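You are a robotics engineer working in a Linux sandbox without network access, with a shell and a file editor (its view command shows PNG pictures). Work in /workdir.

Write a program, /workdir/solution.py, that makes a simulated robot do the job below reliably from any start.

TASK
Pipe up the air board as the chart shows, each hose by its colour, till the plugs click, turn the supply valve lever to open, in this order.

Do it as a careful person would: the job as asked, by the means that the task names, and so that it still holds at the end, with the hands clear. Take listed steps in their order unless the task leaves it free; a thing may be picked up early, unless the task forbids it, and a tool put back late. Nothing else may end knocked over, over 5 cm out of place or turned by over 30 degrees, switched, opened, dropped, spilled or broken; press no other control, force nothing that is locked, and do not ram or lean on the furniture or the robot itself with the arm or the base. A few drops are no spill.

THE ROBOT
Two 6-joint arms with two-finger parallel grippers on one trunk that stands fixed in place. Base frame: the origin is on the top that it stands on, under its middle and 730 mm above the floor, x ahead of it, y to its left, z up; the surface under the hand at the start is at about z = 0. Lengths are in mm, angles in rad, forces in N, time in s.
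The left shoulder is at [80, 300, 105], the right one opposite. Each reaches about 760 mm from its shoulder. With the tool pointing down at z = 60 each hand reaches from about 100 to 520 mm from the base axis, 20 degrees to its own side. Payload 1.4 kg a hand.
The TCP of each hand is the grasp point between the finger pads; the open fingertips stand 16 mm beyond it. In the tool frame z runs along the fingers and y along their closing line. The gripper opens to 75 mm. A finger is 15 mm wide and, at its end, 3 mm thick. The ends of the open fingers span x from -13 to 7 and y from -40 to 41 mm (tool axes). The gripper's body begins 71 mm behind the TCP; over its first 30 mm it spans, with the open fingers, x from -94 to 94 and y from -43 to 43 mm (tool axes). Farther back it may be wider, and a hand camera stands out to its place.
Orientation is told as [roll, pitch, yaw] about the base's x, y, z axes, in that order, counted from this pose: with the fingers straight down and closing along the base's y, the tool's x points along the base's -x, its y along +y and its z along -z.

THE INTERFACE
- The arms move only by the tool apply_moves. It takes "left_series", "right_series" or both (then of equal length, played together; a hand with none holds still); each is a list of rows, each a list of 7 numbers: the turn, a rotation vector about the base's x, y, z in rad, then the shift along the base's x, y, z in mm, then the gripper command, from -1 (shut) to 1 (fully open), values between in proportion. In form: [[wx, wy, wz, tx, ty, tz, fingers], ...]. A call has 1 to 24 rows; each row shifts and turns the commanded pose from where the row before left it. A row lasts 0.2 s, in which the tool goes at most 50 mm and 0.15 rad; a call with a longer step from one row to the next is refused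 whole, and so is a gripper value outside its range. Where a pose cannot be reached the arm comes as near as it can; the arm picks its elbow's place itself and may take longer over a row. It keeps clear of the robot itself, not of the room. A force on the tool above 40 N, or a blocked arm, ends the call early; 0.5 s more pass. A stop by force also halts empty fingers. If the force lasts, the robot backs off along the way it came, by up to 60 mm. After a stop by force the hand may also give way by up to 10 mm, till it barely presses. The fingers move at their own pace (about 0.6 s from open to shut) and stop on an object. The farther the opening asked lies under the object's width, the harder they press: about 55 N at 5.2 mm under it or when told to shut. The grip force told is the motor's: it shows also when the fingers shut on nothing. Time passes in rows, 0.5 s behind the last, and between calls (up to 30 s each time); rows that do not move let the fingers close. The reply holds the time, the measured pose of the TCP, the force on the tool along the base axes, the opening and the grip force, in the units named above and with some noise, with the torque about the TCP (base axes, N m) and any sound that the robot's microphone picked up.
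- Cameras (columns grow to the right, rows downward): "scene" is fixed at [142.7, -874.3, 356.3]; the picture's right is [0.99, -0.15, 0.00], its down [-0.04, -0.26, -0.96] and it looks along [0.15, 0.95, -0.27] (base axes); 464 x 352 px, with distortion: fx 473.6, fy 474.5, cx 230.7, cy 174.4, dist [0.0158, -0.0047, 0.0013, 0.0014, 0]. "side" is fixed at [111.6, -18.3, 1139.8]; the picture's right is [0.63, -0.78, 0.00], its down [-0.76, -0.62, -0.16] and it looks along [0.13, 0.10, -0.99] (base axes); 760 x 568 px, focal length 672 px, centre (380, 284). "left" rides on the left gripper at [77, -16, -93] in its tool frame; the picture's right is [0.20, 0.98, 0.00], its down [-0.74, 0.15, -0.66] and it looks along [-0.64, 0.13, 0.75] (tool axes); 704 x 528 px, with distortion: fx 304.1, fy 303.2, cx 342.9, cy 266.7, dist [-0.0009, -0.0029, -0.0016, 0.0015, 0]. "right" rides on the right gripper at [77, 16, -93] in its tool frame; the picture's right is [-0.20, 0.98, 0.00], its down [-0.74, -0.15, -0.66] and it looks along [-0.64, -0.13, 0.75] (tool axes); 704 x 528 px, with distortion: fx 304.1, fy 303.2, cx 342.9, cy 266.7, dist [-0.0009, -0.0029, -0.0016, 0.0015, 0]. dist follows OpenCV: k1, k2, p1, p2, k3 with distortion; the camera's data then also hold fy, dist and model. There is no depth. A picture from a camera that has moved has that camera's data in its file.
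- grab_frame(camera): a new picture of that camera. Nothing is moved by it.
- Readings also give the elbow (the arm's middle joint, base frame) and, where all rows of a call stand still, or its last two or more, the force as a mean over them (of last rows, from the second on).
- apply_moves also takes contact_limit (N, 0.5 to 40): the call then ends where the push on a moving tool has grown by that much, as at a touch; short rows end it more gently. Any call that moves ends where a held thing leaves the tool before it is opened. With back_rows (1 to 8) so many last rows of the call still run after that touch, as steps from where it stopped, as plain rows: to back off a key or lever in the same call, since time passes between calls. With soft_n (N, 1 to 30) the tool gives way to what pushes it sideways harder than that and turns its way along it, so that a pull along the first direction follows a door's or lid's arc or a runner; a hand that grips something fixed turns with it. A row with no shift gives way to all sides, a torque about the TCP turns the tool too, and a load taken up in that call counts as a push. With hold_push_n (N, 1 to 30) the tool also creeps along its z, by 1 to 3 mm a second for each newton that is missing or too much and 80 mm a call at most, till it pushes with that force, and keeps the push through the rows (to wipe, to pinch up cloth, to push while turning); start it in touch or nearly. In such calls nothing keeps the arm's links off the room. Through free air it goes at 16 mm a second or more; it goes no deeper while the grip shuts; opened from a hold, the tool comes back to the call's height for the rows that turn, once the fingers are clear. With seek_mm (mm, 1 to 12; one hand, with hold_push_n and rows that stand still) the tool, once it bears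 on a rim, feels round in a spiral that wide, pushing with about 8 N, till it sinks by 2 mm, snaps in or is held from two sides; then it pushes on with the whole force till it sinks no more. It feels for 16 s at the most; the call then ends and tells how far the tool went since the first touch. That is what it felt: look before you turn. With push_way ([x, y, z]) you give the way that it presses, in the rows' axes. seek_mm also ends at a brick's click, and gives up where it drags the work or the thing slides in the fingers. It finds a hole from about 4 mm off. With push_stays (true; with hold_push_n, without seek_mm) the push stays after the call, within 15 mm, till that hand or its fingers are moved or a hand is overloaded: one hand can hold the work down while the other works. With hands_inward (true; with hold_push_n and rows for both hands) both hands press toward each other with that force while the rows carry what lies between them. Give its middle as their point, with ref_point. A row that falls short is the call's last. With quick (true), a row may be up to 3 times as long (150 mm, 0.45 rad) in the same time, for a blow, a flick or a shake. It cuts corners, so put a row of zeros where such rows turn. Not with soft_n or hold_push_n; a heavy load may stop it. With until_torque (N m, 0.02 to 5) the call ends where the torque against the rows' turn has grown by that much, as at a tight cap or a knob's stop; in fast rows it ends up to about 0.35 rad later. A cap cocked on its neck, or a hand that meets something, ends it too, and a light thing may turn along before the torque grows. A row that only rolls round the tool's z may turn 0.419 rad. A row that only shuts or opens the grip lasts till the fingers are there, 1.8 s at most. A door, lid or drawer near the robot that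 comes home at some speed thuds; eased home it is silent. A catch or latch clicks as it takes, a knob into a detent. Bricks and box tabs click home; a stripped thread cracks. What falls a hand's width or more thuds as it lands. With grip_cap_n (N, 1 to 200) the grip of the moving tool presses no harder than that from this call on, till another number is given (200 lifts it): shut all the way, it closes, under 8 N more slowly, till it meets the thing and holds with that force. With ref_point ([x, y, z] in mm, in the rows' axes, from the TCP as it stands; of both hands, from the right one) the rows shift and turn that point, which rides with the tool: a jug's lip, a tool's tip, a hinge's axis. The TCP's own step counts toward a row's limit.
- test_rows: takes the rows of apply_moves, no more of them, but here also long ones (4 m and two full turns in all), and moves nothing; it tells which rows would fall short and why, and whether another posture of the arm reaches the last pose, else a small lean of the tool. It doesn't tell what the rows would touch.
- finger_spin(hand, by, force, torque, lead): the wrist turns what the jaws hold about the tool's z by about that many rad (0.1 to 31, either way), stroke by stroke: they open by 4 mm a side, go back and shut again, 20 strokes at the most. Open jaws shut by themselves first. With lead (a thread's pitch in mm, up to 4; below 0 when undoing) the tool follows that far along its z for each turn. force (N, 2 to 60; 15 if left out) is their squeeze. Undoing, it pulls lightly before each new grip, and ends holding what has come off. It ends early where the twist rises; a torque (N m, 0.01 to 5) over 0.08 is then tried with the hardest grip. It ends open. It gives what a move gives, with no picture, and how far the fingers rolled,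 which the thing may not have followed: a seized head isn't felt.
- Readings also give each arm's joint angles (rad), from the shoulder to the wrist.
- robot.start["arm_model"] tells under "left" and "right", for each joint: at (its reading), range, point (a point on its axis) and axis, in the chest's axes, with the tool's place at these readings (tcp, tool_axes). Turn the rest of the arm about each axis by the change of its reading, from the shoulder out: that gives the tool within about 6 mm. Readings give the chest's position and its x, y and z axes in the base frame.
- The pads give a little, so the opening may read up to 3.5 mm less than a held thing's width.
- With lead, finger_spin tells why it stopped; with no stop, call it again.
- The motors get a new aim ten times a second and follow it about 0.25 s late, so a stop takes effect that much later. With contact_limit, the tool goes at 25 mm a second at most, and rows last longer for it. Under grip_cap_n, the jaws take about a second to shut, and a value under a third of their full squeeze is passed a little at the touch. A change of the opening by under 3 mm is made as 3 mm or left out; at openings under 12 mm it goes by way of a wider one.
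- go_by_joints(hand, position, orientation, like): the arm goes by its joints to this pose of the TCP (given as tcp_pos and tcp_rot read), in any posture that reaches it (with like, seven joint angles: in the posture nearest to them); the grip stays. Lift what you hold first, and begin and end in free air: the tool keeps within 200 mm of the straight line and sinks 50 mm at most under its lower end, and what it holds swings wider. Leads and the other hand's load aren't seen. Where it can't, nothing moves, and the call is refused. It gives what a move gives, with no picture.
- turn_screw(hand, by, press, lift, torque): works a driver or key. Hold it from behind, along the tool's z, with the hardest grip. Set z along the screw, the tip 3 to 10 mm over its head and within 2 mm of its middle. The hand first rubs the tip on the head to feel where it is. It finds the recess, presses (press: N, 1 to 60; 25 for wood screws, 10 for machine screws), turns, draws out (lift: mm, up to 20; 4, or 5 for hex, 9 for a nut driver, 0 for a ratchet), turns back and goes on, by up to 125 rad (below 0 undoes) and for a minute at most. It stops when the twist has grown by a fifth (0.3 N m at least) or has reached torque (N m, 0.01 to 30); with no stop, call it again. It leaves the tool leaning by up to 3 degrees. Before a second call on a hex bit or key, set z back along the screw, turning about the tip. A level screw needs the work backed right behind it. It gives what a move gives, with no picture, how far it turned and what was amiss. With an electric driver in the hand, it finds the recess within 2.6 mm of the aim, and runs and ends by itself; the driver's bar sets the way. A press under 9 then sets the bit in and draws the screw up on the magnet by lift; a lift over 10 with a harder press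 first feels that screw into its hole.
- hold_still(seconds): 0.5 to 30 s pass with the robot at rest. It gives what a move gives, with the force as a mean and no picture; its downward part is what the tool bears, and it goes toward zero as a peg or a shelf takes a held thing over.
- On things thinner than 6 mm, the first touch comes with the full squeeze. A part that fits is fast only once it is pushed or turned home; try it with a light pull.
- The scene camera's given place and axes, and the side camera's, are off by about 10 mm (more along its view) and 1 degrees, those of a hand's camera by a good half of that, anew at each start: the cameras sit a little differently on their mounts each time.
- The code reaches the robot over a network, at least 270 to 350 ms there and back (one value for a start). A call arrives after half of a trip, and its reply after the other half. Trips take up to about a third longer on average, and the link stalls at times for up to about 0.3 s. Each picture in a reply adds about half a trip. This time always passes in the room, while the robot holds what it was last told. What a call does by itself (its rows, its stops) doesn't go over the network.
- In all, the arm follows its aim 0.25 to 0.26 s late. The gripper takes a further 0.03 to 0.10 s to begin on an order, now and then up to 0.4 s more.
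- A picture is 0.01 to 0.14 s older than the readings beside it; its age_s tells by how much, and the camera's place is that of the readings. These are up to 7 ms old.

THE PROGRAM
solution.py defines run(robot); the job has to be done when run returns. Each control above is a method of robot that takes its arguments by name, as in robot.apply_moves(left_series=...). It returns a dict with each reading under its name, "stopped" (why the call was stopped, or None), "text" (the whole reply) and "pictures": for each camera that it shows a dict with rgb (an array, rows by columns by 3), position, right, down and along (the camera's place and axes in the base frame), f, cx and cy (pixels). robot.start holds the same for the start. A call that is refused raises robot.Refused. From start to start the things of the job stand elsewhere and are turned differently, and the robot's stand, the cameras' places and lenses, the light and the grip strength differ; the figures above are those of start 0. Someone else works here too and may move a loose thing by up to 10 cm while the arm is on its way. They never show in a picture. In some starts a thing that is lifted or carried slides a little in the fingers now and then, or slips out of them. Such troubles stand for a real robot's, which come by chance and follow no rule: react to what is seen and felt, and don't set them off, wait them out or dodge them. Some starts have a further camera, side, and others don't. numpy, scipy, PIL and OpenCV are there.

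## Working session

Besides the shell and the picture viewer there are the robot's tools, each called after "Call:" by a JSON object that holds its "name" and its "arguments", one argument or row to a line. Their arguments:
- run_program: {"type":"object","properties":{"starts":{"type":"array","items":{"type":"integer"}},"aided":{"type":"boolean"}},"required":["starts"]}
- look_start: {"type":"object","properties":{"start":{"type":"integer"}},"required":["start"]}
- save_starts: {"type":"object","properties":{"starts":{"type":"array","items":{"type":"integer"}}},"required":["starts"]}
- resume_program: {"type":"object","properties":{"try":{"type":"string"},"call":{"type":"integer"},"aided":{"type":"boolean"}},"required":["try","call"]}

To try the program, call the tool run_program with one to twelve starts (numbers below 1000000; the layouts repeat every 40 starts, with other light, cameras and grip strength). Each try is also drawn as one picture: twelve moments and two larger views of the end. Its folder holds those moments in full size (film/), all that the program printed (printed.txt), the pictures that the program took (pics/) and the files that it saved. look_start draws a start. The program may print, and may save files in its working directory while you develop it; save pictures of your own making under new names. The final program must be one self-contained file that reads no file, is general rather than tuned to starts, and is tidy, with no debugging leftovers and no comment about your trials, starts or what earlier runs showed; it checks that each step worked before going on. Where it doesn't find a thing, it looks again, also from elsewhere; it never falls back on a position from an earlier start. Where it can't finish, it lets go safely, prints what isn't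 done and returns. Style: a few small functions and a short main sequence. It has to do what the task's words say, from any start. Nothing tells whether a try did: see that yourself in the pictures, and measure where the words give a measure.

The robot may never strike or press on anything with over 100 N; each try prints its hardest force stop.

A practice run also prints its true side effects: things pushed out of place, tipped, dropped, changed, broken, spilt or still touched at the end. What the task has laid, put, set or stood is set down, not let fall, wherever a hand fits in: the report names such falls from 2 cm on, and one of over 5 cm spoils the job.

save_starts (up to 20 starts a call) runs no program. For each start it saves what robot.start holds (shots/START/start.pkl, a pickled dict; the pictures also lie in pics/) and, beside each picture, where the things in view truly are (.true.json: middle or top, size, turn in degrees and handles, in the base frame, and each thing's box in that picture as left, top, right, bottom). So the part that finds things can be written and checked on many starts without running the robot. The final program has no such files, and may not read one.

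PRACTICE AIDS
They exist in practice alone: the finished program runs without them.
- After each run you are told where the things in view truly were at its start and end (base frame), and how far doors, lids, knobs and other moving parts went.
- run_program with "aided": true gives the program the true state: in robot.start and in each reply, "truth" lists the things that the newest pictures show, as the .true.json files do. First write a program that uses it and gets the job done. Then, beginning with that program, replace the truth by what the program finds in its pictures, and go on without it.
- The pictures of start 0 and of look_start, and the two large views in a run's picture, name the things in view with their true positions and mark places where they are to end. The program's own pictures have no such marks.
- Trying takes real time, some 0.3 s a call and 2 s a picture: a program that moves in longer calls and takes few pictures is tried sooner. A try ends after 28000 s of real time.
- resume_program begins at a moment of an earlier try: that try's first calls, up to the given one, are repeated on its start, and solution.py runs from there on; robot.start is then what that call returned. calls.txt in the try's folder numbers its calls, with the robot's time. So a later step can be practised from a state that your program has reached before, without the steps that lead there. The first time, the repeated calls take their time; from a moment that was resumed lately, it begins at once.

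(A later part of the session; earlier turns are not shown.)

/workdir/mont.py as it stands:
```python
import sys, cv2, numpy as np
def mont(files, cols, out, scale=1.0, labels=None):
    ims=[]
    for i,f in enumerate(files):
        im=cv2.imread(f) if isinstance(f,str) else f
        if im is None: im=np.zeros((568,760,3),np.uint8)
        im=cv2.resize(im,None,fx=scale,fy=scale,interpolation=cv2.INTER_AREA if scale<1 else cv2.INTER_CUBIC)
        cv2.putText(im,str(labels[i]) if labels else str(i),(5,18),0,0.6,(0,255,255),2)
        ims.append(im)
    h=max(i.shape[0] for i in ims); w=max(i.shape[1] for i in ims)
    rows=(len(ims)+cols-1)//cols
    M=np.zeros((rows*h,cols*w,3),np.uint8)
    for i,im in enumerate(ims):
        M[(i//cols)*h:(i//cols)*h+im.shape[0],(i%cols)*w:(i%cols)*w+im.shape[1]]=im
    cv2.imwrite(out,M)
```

View /workdir/v/a.png

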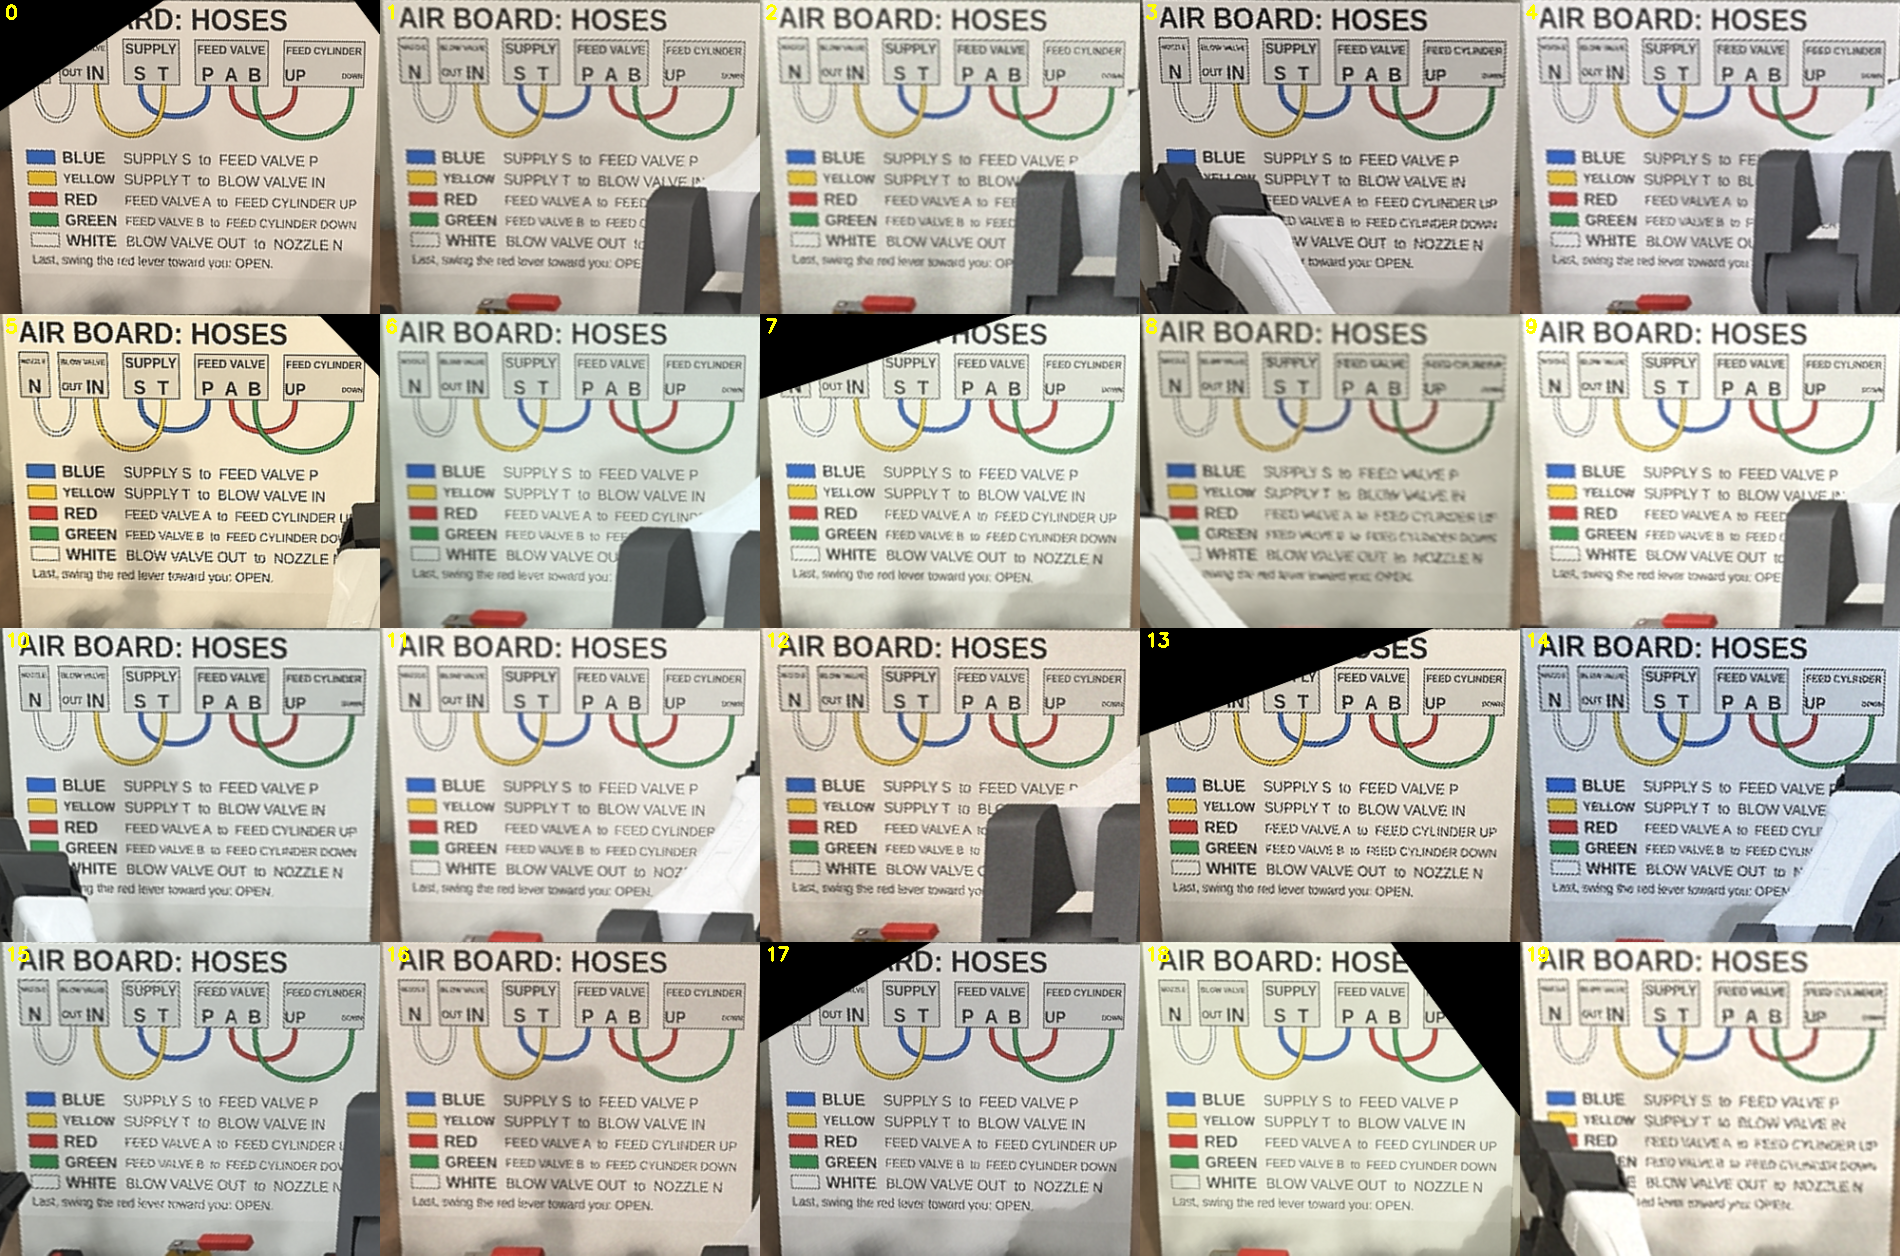

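View /workdir/v/b.png

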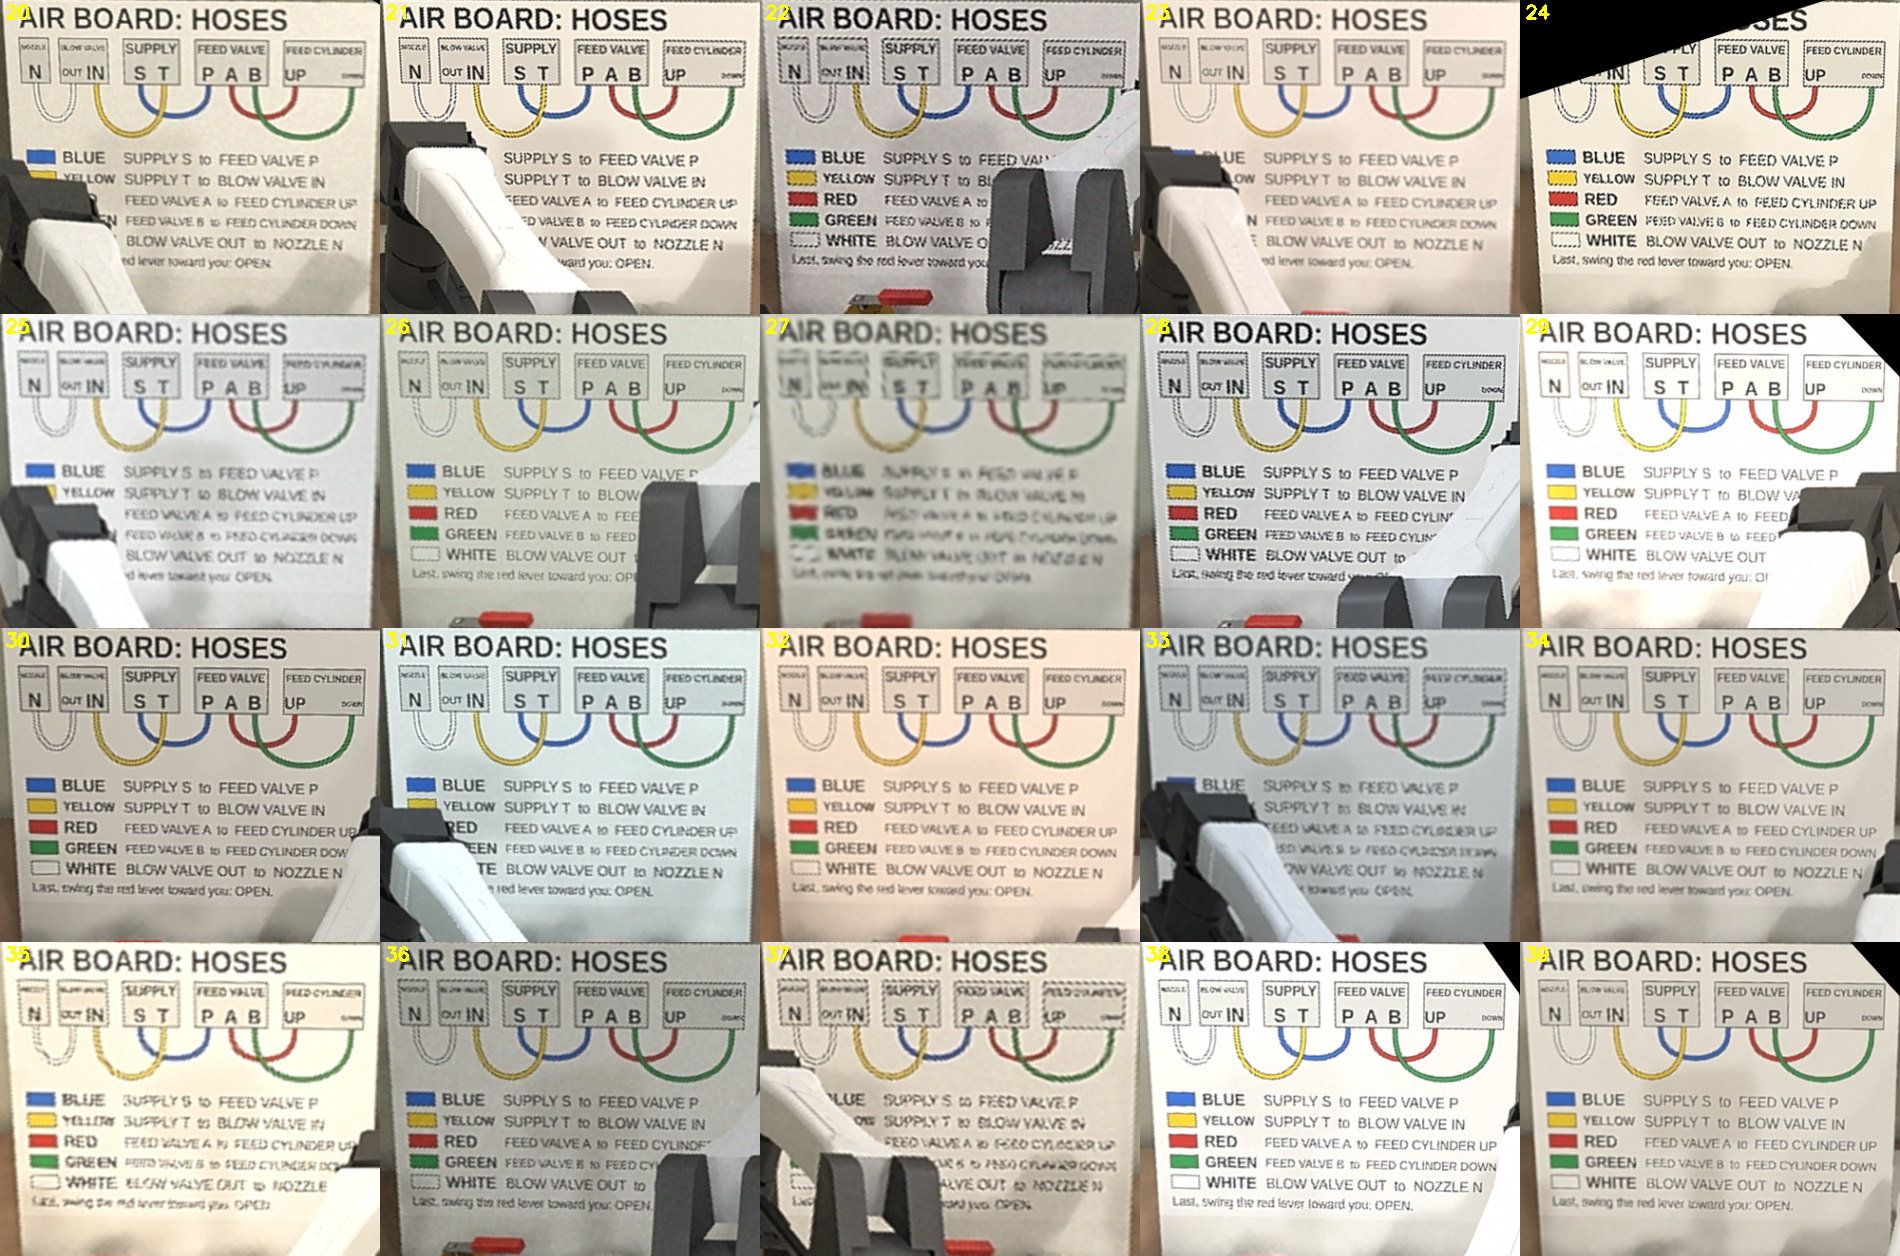

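View /workdir/v/c.png

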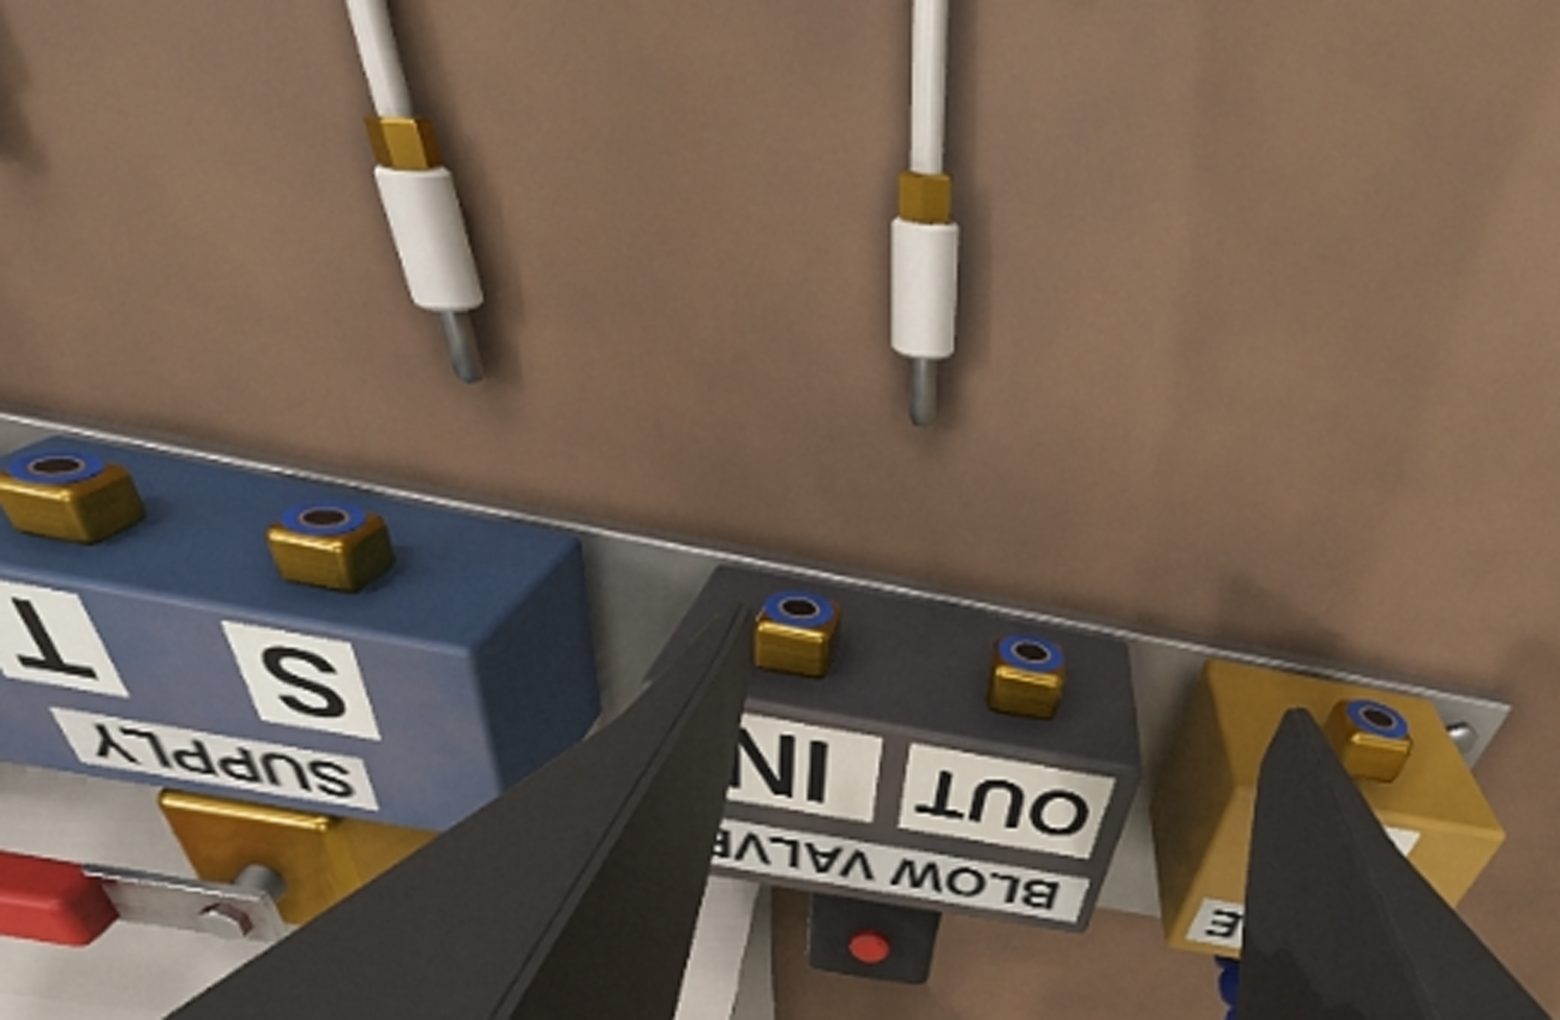

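```bash
cd /workdir; cat > solution.py <<'E'
import numpy as np, pickle, os, time
from scipy.spatial.transform import Rotation as Rot
R0=np.diag([-1.,1,-1])
def rot(rpy): return Rot.from_euler('xyz',rpy).as_matrix()@R0
LOG=[]
def run(robot):
    print(os.getcwd(), os.path.exists('/workdir/mont.py'), [a for a in dir(robot) if not a.startswith('_')])
    st=robot.start
    print(st.keys())
    cmd={h:[np.array(st[h+'_tcp_pos']),rot(st[h+'_tcp_rot'])] for h in('left','right')}
    def go(h,p,rpy,g=1):
        p=np.array(p,float);R=rot(rpy)
        d=p-cmd[h][0]; w=Rot.from_matrix(R@cmd[h][1].T).as_rotvec()
        n=int(max(np.linalg.norm(d)/40,np.linalg.norm(w)/0.12))+1
        rows=[[*(w/n),*(d/n),g]]*n+[[0]*6+[g]]*2
        t=time.time()
        r=robot.apply_moves(**{h+'_series':rows})
        cmd[h]=[p,R]
        print(h,p,rpy,'->',r['time'],r[h+'_tcp_pos'],r[h+'_tcp_rot'],r[h+'_contact_force'],r['stopped'],list(r.get('pictures',{})),round(time.time()-t,1))
        t=time.time()
        f=robot.grab_frame(camera=h)
        print('   frame',list(f.keys()) if len(LOG)==0 else '',f.get('time'),round(time.time()-t,1))
        if not LOG: print(r['text']); print(f['text'])
        LOG.append((h,r,f))
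    go('left',[330,300,150],[0,0,0])
    for y in (380,300,200,100,0):
        go('left',[385,y,70],[0,0,0])
    go('left',[330,100,150],[0,0,0])
    go('left',[330,100,150],[0,-0.5,0])
    go('left',[300,250,120],[0,-0.6,0])
    go('left',[300,300,200],[0,0.3,0])
    go('right',[330,-300,150],[0,0,0])
    for y in (-280,-180,-80,0):
        go('right',[385,y,70],[0,0,0])
    go('right',[300,-150,120],[0,-0.6,0])
    go('right',[300,-200,200],[0,0.3,0])
    pickle.dump(LOG,open('log.pkl','wb'))
E
```

```text
(no output)
```

Call:
{"name": "run_program", "arguments": {
  "starts": [0],
  "aided": true
}}

```text
start 0: the program ran to its end; ended at 44 s after 34 calls; force stops 0; side effects: none; picture: runs/003_start0/film.png
truly, at the start (base frame, mm): yellow air hose middle [176.0, 254.0, 5.0]; yellow hose plug middle [288.0, 287.0, 7.0], turned -98.0 degrees; yellow hose plug middle [263.0, 182.0, 7.0], turned -103.0 degrees; white air hose middle [279.0, 204.0, 4.0]; white hose plug middle [374.0, 265.0, 7.0], turned -84.0 degrees; white hose plug middle [385.0, 166.0, 7.0], turned -83.0 degrees; green air hose middle [267.0, 16.0, 4.0]; green hose plug middle [361.0, 76.0, 7.0], turned -85.0 degrees; green hose plug middle [373.0, -24.0, 7.0], turned -84.0 degrees; blue air hose middle [186.0, 4.0, 8.0]; blue hose plug middle [294.0, -2.0, 7.0], turned -120.0 degrees; blue hose plug middle [258.0, -82.0, 7.0], turned -115.0 degrees; red air hose middle [244.0, -99.0, 4.0]; red hose plug middle [356.0, -116.0, 7.0], turned -125.0 degrees; red hose plug middle [299.0, -198.0, 7.0], turned -125.0 degrees; supply valve lever middle [516.0, 83.0, 81.0], turned to 0.0 degrees (shut 0.0, open 90.0)
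truly, at the end (base frame, mm): yellow air hose middle [176.0, 254.0, 5.0]; yellow hose plug middle [288.0, 287.0, 7.0], turned -98.0 degrees; yellow hose plug middle [263.0, 182.0, 7.0], turned -103.0 degrees; white air hose middle [279.0, 204.0, 4.0]; white hose plug middle [374.0, 265.0, 7.0], turned -84.0 degrees; white hose plug middle [385.0, 166.0, 7.0], turned -83.0 degrees; green air hose middle [267.0, 16.0, 4.0]; green hose plug middle [361.0, 76.0, 7.0], turned -85.0 degrees; green hose plug middle [373.0, -24.0, 7.0], turned -84.0 degrees; blue air hose middle [186.0, 4.0, 8.0]; blue hose plug middle [294.0, -2.0, 7.0], turned -120.0 degrees; blue hose plug middle [258.0, -82.0, 7.0], turned -115.0 degrees; red air hose middle [244.0, -99.0, 4.0]; red hose plug middle [356.0, -116.0, 7.0], turned -125.0 degrees; red hose plug middle [299.0, -198.0, 7.0], turned -125.0 degrees; supply valve lever middle [516.0, 83.0, 81.0], turned to 0.0 degrees (shut 0.0, open 90.0)
truly, parts that move: supply valve lever turns from 0 (shut) to 90 (open) degrees: 0 at the start, 0 to 0 on the way, 0 at the end
.02, -0.04, -0.02]
right_width: 75.1
right_finger_force: 0.1
right_joint angles: [0.009, 0.464, 0.0, 1.253, 1.452, 1.564, 0.003]
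right_elbow: [198.0, -299.0, 341.0]
left joints allow a turn about the tool's z of: [2.094, -2.094]
chest position: [0.0, 0.1, 105.1]
chest axes: [[1.0, 0.0, 0.0], [0.0, 1.0, 0.0], [0.0, 0.0, 1.0]]
taken
left [385. 380.  70.] [0, 0, 0] -> 4.3 [380.4, 377.4, 71.0] [-0.005, 0.009, 0.005] [-3.5, -1.6, -1.5] None [] 1.2
   frame  None 0.7
left [385. 300.  70.] [0, 0, 0] -> 6.8 [385.3, 301.3, 66.2] [-0.007, 0.017, -0.002] [3.2, 0.8, -0.6] None [] 1.1
   frame  None 0.8
left [385. 200.  70.] [0, 0, 0] -> 9.3 [384.2, 200.0, 71.5] [-0.014, -0.009, -0.004] [-3.8, 1.0, -1.5] None [] 1.1
   frame  None 0.7
left [385. 100.  70.] [0, 0, 0] -> 11.8 [384.0, 99.2, 72.5] [-0.019, -0.002, -0.003] [-3.5, 2.1, -0.8] None [] 1.1
   frame  None 0.8
left [385.   0.  70.] [0, 0, 0] -> 14.4 [385.4, -1.2, 74.0] [-0.023, 0.0, -0.004] [-4.0, 3.6, -1.6] None [] 1.2
   frame  None 0.8
left [330. 100. 150.] [0, 0, 0] -> 17.1 [331.3, 94.1, 147.6] [-0.014, 0.007, 0.005] [2.9, -1.5, 1.4] None [] 1.2
   frame  None 0.8
left [330. 100. 150.] [0, -0.5, 0] -> 20.1 [330.0, 100.0, 148.2] [-0.002, -0.481, -0.003] [1.8, -1.6, 1.0] None [] 1.4
   frame  None 0.8
left [300. 250. 120.] [0, -0.6, 0] -> 22.7 [300.8, 249.8, 120.6] [0.005, -0.599, 0.005] [1.1, -1.7, 2.3] None [] 1.1
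   frame  None 0.9
left [300. 300. 200.] [0, 0.3, 0] -> 25.5 [298.8, 285.6, 174.0] [0.003, 0.012, 0.007] [-2.9, 0.9, -2.3] None [] 1.2
   frame  None 0.7
right [ 330. -300.  150.] [0, 0, 0] -> 27.9 [332.8, -298.9, 147.1] [0.003, 0.003, 0.001] [2.0, 0.4, 2.1] None [] 1.0
   frame  None 0.8
right [ 385. -280.   70.] [0, 0, 0] -> 30.4 [385.2, -281.0, 74.8] [0.007, -0.009, -0.004] [0.1, -0.6, 1.0] None [] 1.1
   frame  None 0.8
right [ 385. -180.   70.] [0, 0, 0] -> 33.0 [383.8, -179.5, 70.9] [0.01, -0.005, 0.005] [-2.7, -1.1, -0.8] None [] 1.1
   frame  None 0.8
right [385. -80.  70.] [0, 0, 0] -> 35.4 [384.1, -81.1, 72.3] [0.012, -0.001, 0.005] [-4.3, -2.4, -1.3] None [] 1.0
   frame  None 0.7
right [385.   0.  70.] [0, 0, 0] -> 37.9 [386.0, 0.6, 76.2] [0.021, -0.01, 0.004] [-1.1, -0.7, 1.1] None [] 1.1
   frame  None 0.7
right [ 300. -150.  120.] [0, -0.6, 0] -> 41.0 [296.8, -152.1, 112.5] [-0.009, -0.578, 0.0] [1.9, -0.2, -1.1] None [] 1.4
   frame  None 0.8
right [ 300. -200.  200.] [0, 0.3, 0] -> 43.7 [297.4, -184.7, 171.7] [-0.005, 0.012, -0.005] [-2.0, -0.1, -1.7] None [] 1.2
   frame  None 0.8
```

```bash
cd /workdir; ls runs runs/003_start0 runs/003_start0/*/ | head -80; head -60 runs/003_start0/printed.txt; head runs/003_start0/calls.txt
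```

```text
runs:
003_start0

runs/003_start0:
calls.txt
film
film.png
log.pkl
pics
printed.txt
solution.py

runs/003_start0/film/:
00_0s.png
01_7s.png
02_12s.png
03_12s.png
04_18s.png
05_23s.png
06_28s.png
07_33s.png
08_38s.png
09_38s.png
10_44s.png
11_44s.png

runs/003_start0/pics/:
000_left.json
000_left.png
000_right.json
000_right.png
000_scene.json
000_scene.png
000_side.json
000_side.png
002_left.json
002_left.png
004_left.json
004_left.png
007_left.json
007_left.png
009_left.json
009_left.png
011_left.json
011_left.png
014_left.json
014_left.png
016_left.json
016_left.png
019_left.json
019_left.png
022_left.json
022_left.png
024_left.json
024_left.png
027_right.json
027_right.png
029_right.json
029_right.png
032_right.json
032_right.png
034_right.json
034_right.png
036_right.json
036_right.png
039_right.json
039_right.png
042_right.json
042_right.png
/workdir/runs/003_start0 True ['Refused', 'start']
dict_keys(['stopped', 'text', 'time', 'left_tcp_pos', 'left_tcp_rot', 'left_contact_force', 'left_torque', 'left_width', 'left_finger_force', 'left_joint angles', 'left_elbow', 'right_tcp_pos', 'right_tcp_rot', 'right_contact_force', 'right_torque', 'right_width', 'right_finger_force', 'right_joint angles', 'right_elbow', 'chest position', 'chest axes', 'truth', 'pictures', 'arm_model'])
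left [330. 300. 150.] [0, 0, 0] -> 1.6 [332.9, 297.8, 149.9] [-0.007, -0.003, 0.004] [1.7, -0.7, 1.7] None [] 0.8
   frame ['stopped', 'text', 'taken', 'truth', 'pictures'] None 0.8
time: 1.6
left_tcp_pos: [332.9, 297.8, 149.9]
left_tcp_rot: [-0.007, -0.003, 0.004]
left_contact_force: [1.7, -0.7, 1.7]
left_mean force: [2.1, -0.78, 1.27]
left_torque: [-0.03, 0.0, 0.03]
left_width: 75.1
left_finger_force: 0.1
left_joint angles: [0.002, 0.171, 0.0, 1.539, 1.426, 1.564, 0.005]
left_elbow: [124.9, 299.9, 364.9]
right_tcp_pos: [398.7, -295.7, 125.5]
right_tcp_rot: [0.007, 0.028, 0.005]
right_contact_force: [0.5, 0.4, 0.1]
right_mean force: [0.48, 0.13, 0.23]
right_torque: [0.02, -0.04, -0.02]
right_width: 75.1
right_finger_force: 0.1
right_joint angles: [0.009, 0.464, 0.0, 1.253, 1.452, 1.564, 0.003]
right_elbow: [198.0, -299.0, 341.0]
left joints allow a turn about the tool's z of: [2.094, -2.094]
chest position: [0.0, 0.1, 105.1]
chest axes: [[1.0, 0.0, 0.0], [0.0, 1.0, 0.0], [0.0, 0.0, 1.0]]
taken
left [385. 380.  70.] [0, 0, 0] -> 4.3 [380.4, 377.4, 71.0] [-0.005, 0.009, 0.005] [-3.5, -1.6, -1.5] None [] 1.2
   frame  None 0.7
left [385. 300.  70.] [0, 0, 0] -> 6.8 [385.3, 301.3, 66.2] [-0.007, 0.017, -0.002] [3.2, 0.8, -0.6] None [] 1.1
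   frame  None 0.8
left [385. 200.  70.] [0, 0, 0] -> 9.3 [384.2, 200.0, 71.5] [-0.014, -0.009, -0.004] [-3.8, 1.0, -1.5] None [] 1.1
   frame  None 0.7
left [385. 100.  70.] [0, 0, 0] -> 11.8 [384.0, 99.2, 72.5] [-0.019, -0.002, -0.003] [-3.5, 2.1, -0.8] None [] 1.1
   frame  None 0.8
left [385.   0.  70.] [0, 0, 0] -> 14.4 [385.4, -1.2, 74.0] [-0.023, 0.0, -0.004] [-4.0, 3.6, -1.6] None [] 1.2
   frame  None 0.8
left [330. 100. 150.] [0, 0, 0] -> 17.1 [331.3, 94.1, 147.6] [-0.014, 0.007, 0.005] [2.9, -1.5, 1.4] None [] 1.2
   frame  None 0.8
left [330. 100. 150.] [0, -0.5, 0] -> 20.1 [330.0, 100.0, 148.2] [-0.002, -0.481, -0.003] [1.8, -1.6, 1.0] None [] 1.4
   frame  None 0.8
left [300. 250. 120.] [0, -0.6, 0] -> 22.7 [300.8, 249.8, 120.6] [0.005, -0.599, 0.005] [1.1, -1.7, 2.3] None [] 1.1
   frame  None 0.9
left [300. 300. 200.] [0, 0.3, 0] -> 25.5 [298.8, 285.6, 174.0] [0.003, 0.012, 0.007] [-2.9, 0.9, -2.3] None [] 1.2
   frame  None 0.7
right [ 330. -300.  150.] [0, 0, 0] -> 27.9 [332.8, -298.9, 147.1] [0.003, 0.003, 0.001] [2.0, 0.4, 2.1] None [] 1.0
   frame  None 0.8
right [ 385. -280.   70.] [0, 0, 0] -> 30.4 [385.2, -281.0, 74.8] [0.007, -0.009, -0.004] [0.1, -0.6, 1.0] None [] 1.1
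   frame  None 0.8
right [ 385. -180.   70.] [0, 0, 0] -> 33.0 [383.8, -179.5, 70.9] [0.01, -0.005, 0.005] [-2.7, -1.1, -0.8] None [] 1.1
   frame  None 0.8
right [385. -80.  70.] [0, 0, 0] -> 35.4 [384.1, -81.1, 72.3] [0.012, -0.001, 0.005] [-4.3, -2.4, -1.3] None [] 1.0
   frame  None 0.7
right [385.   0.  70.] [0, 0, 0] -> 37.9 [386.0, 0.6, 76.2] [0.021, -0.01, 0.004] [-1.1, -0.7, 1.1] None [] 1.1
   frame  None 0.7
right [ 300. -150.  120.] [0, -0.6, 0] -> 41.0 [296.8, -152.1, 112.5] [-0.009, -0.578, 0.0] [1.9, -0.2, -1.1] None [] 1.4
   frame  None 0.8
right [ 300. -200.  200.] [0, 0.3, 0] -> 43.7 [297.4, -184.7, 171.7] [-0.005, 0.012, -0.005] [-2.0, -0.1, -1.7] None [] 1.2
   frame  None 0.8
1 1.6 s apply_moves
2 2.0 s grab_frame
3 4.3 s apply_moves
4 4.7 s grab_frame
5 6.8 s apply_moves
6 7.2 s grab_frame
7 9.3 s apply_moves
8 9.7 s grab_frame
9 11.8 s apply_moves
10 12.3 s grab_frame
```

```bash
cd /workdir; python3 -c "
from mont import *
import glob
f=sorted(glob.glob('runs/003_start0/pics/0[0-9][0-9]_*.png'))[4:]
mont(f[:9],3,'v/a.png',0.92);mont(f[9:],3,'v/b.png',0.92)
"
```

```text
(no output)
```

View /workdir/v/a.png

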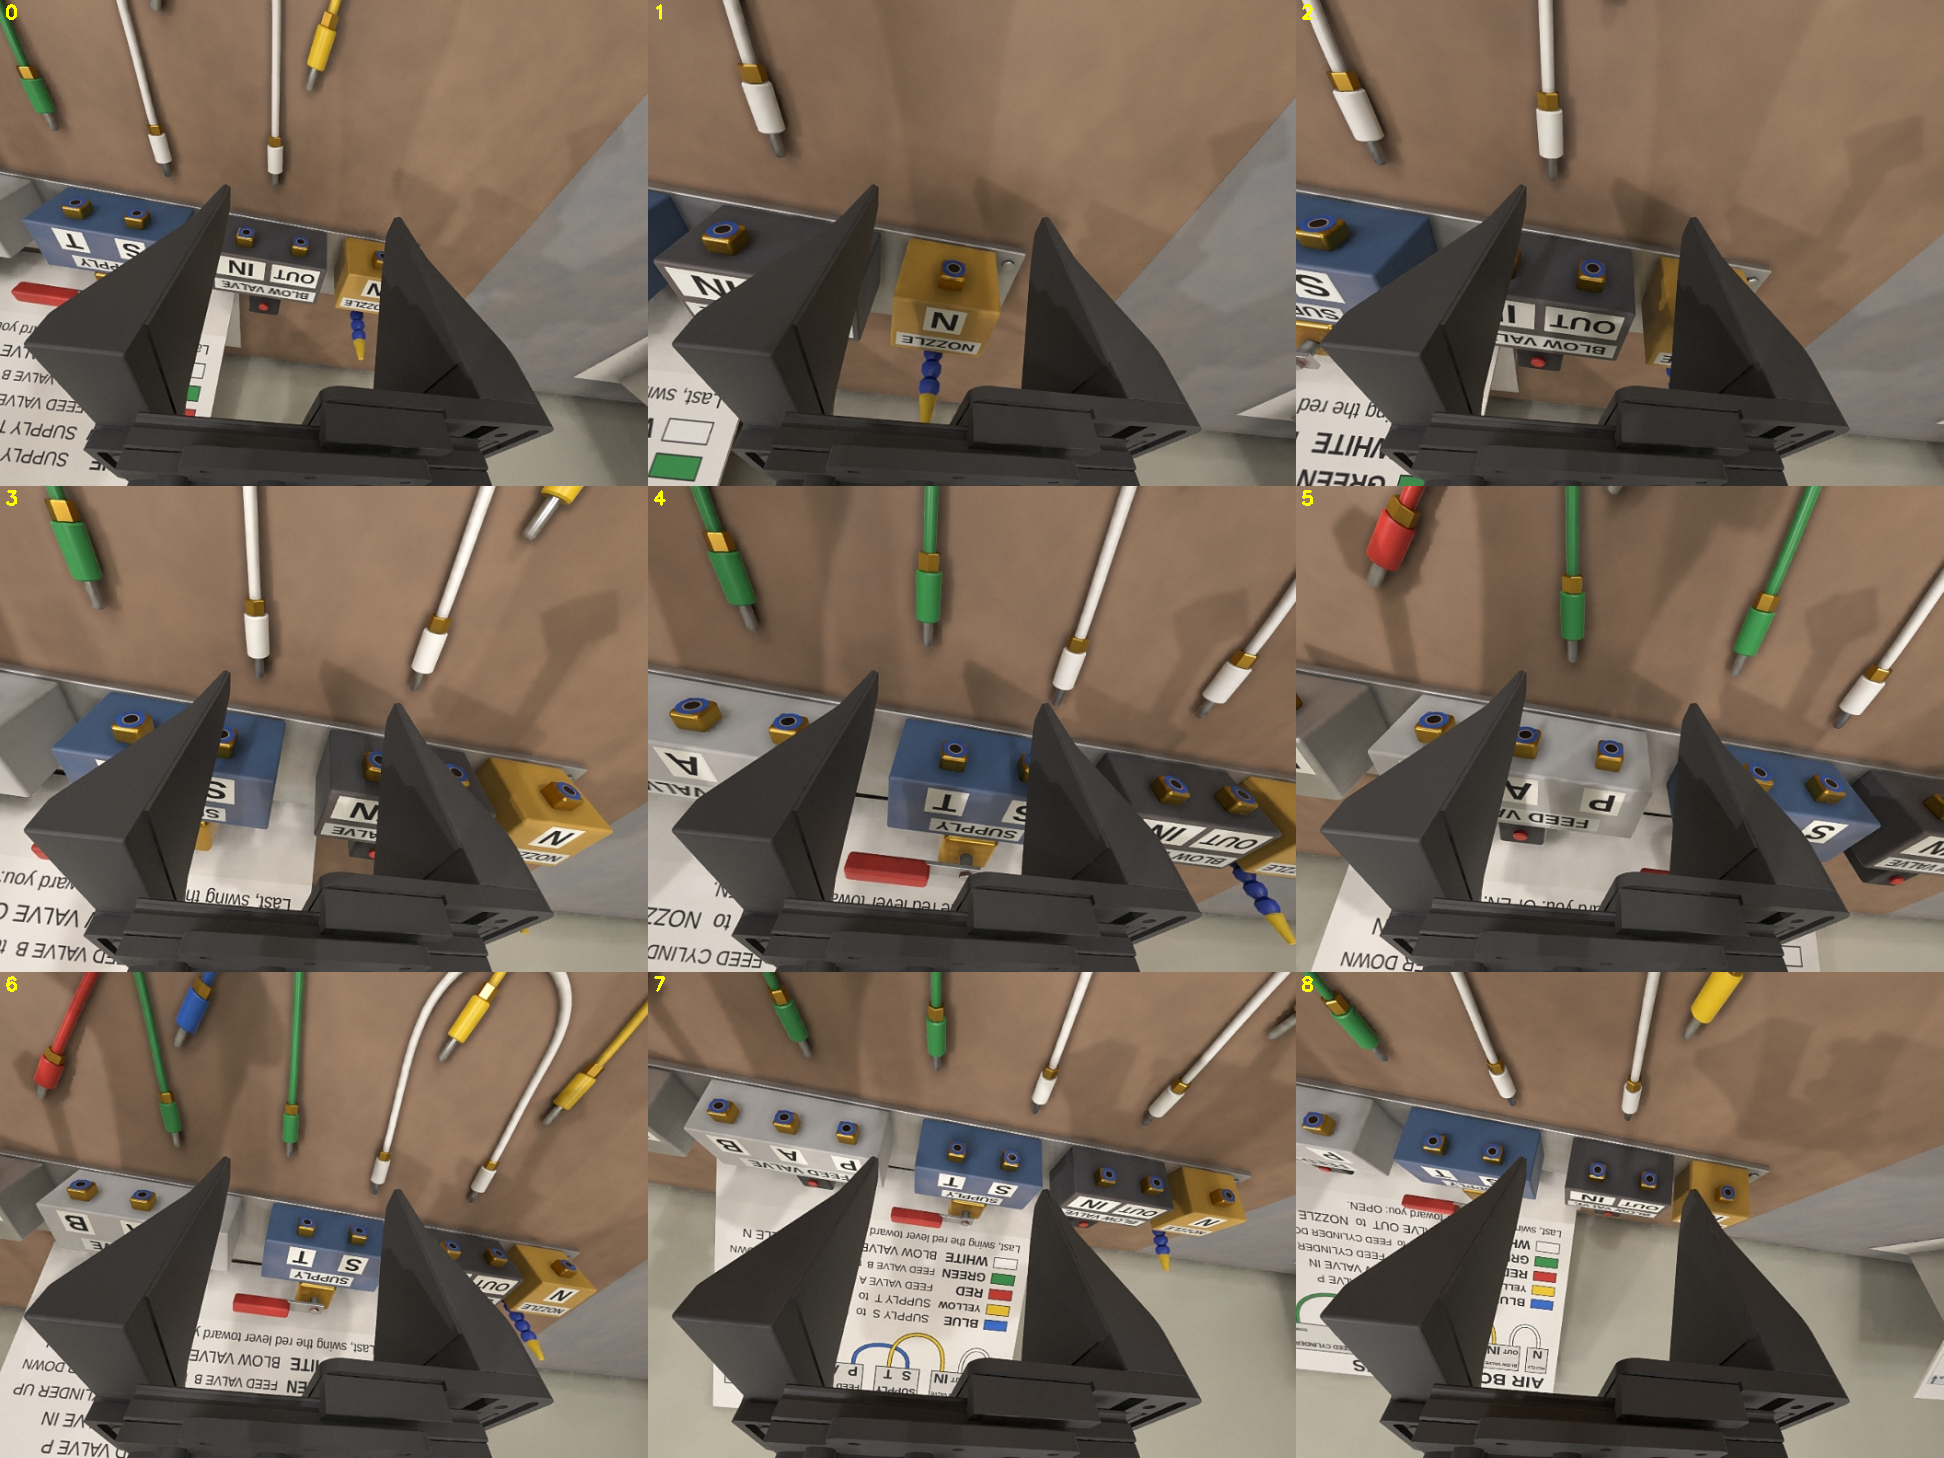

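View /workdir/v/b.png

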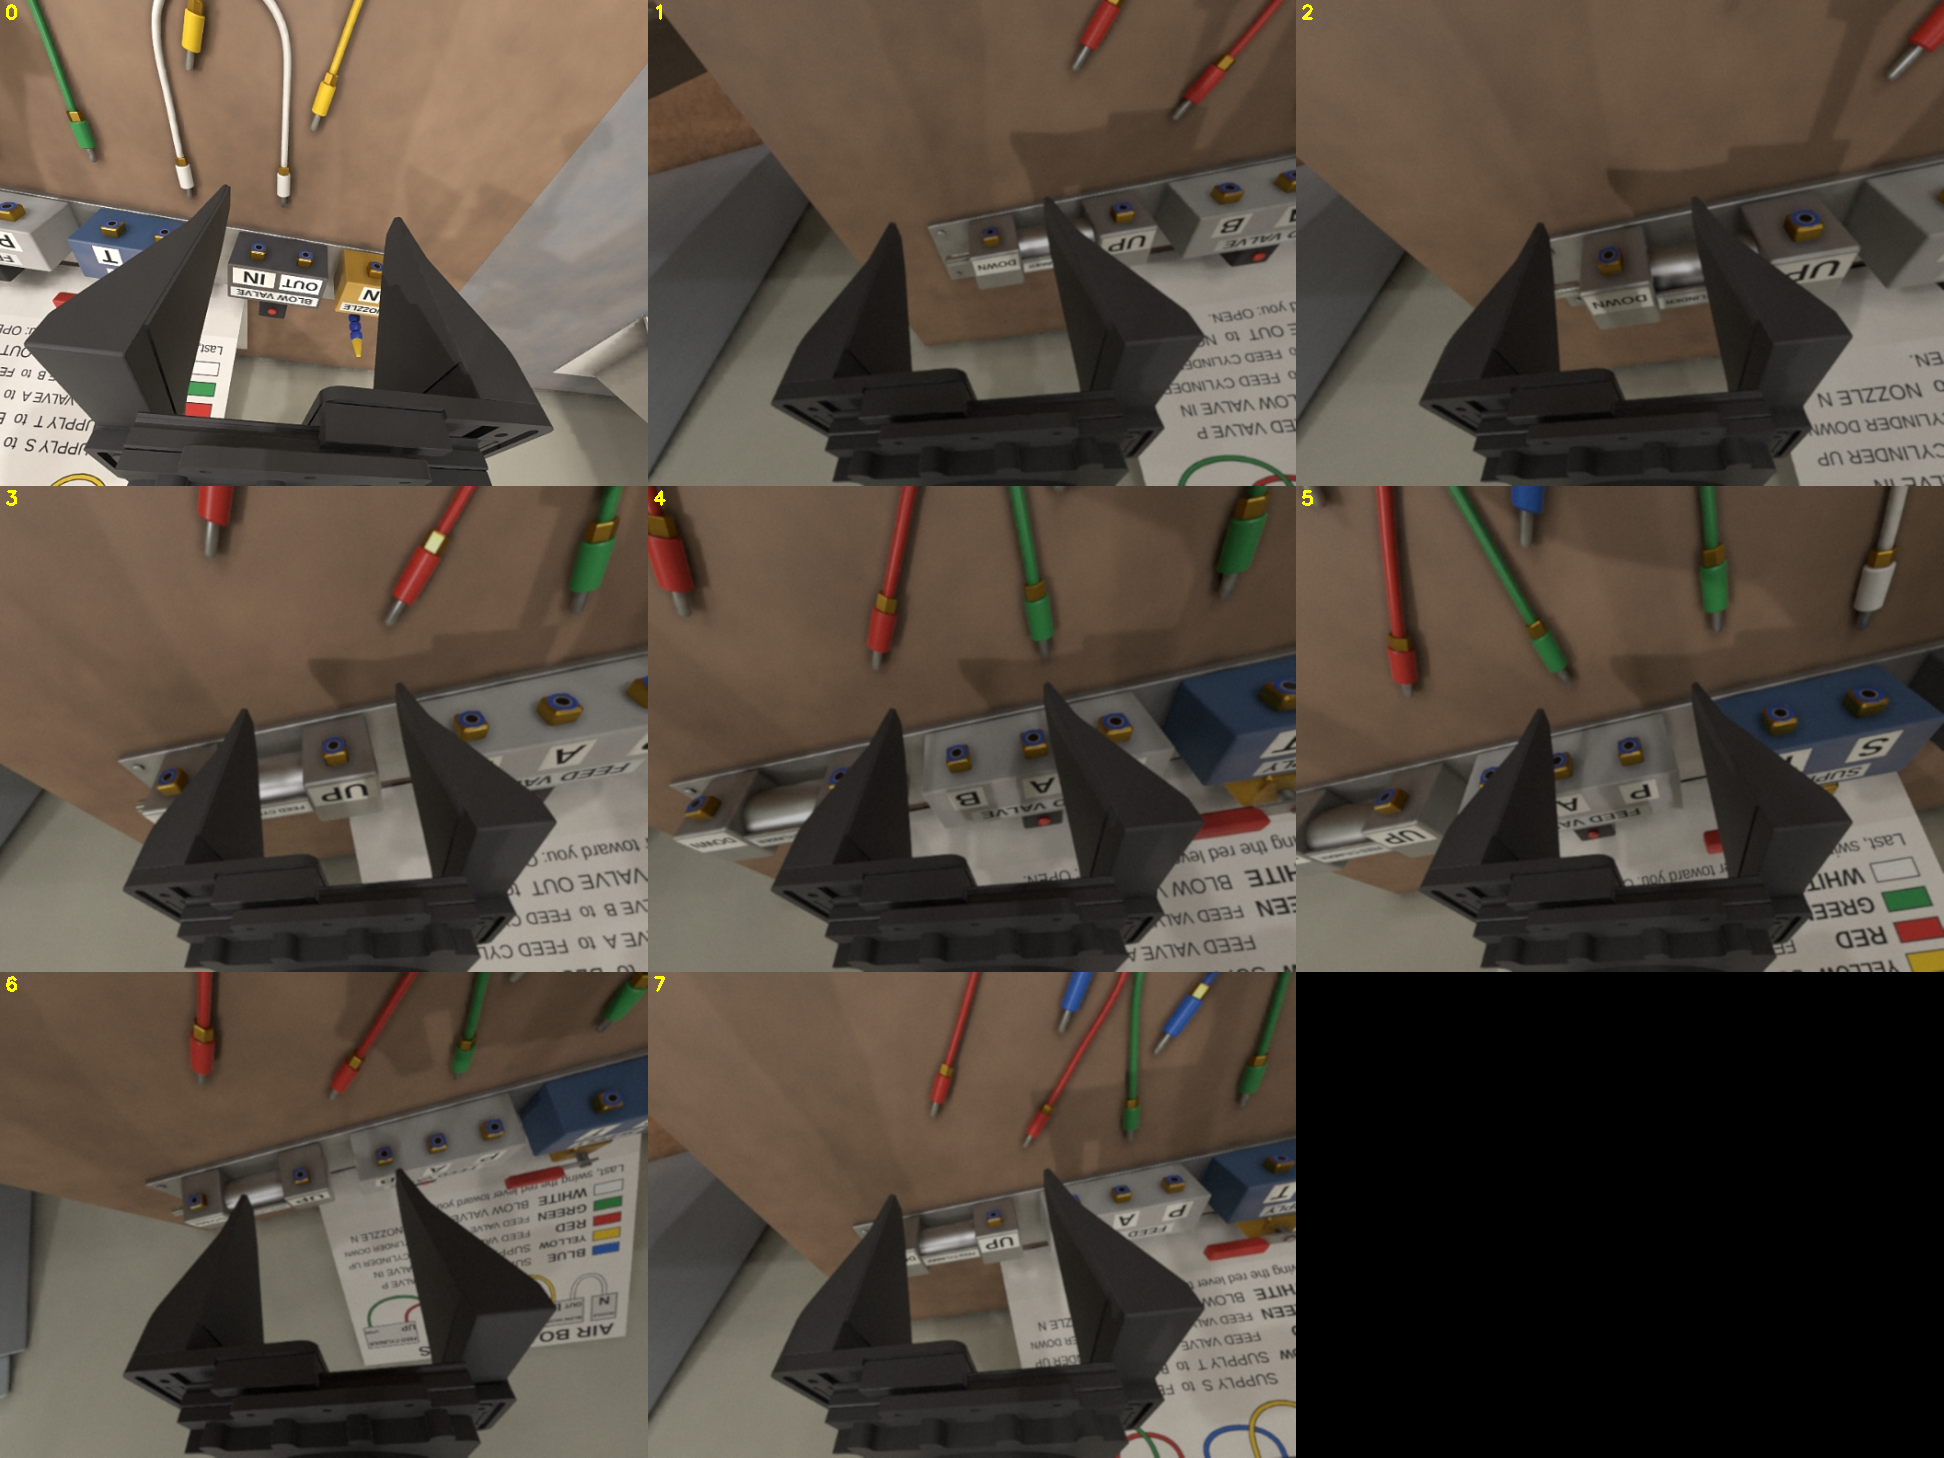

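```bash
cd /workdir; cat > solution.py <<'E'
import numpy as np, pickle, os, time
from scipy.spatial.transform import Rotation as Rot
R0=np.diag([-1.,1,-1])
def rot(rpy): return Rot.from_euler('xyz',rpy).as_matrix()@R0
LOG=[]
def run(robot):
    st=robot.start
    cmd={h:[np.array(st[h+'_tcp_pos']),rot(st[h+'_tcp_rot'])] for h in('left','right')}
    def go(h,p,rpy,g=1,pic=True):
        p=np.array(p,float);R=rot(rpy)
        d=p-cmd[h][0]; w=Rot.from_matrix(R@cmd[h][1].T).as_rotvec()
        n=int(max(np.linalg.norm(d)/40,np.linalg.norm(w)/0.12))+1
        rows=[[*(w/n),*(d/n),g]]*n+[[0]*6+[g]]*2
        r=robot.apply_moves(**{h+'_series':rows})
        cmd[h]=[p,R]
        print(h,p,rpy,'->',r['time'],r[h+'_tcp_pos'],r[h+'_tcp_rot'],r[h+'_contact_force'],r['stopped'],r[h+'_width'])
        if pic:
            f=robot.grab_frame(camera=h)
            LOG.append((h,r,f))
    go('right',[250,-400,150],[0,0,0],pic=False)
    for g in (1,0.5,0,-0.4,-0.65,-1):
        go('left',[300,300,120],[0,0,0],g)
    for y in (380,260,140,20):
        go('left',[420,y,110],[0,-0.4,0],-1)
    go('left',[400,-80,120],[0,-0.5,-0.3],-1)
    go('left',[390,-130,120],[0,-0.7,-0.6],-1)
    go('left',[400,-80,80],[0,-0.8,-0.4],-1)
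    for y in (0,120,240,360):
        go('left',[400,y,60],[0,-0.8,0],-1)
    go('left',[400,360,140],[0,0,0],-1,False)
    for y in (360,240,120,20):
        go('left',[470,y,140],[0,-0.1,0],-1)
    go('left',[400,20,100],[0,-0.3,0.6],-1)
    go('left',[400,250,100],[0,-0.3,-0.6],-1)
    go('left',[400,450,100],[0,-0.3,-0.6],-1)
    go('left',[300,300,120],[0,0,0],1)
    for g in (1,0.5,0,-0.4,-0.65,-1):
        go('right',[300,-300,120],[0,0,0],g)
    for y in (-300,-200,-100):
        go('right',[470,y,130],[0,-0.1,0],-1)
    for y in (-100,-200,-300):
        go('right',[400,y,80],[0,-0.6,0],-1)
    pickle.dump(LOG,open('log.pkl','wb'))
E
```

```text
(no output)
```

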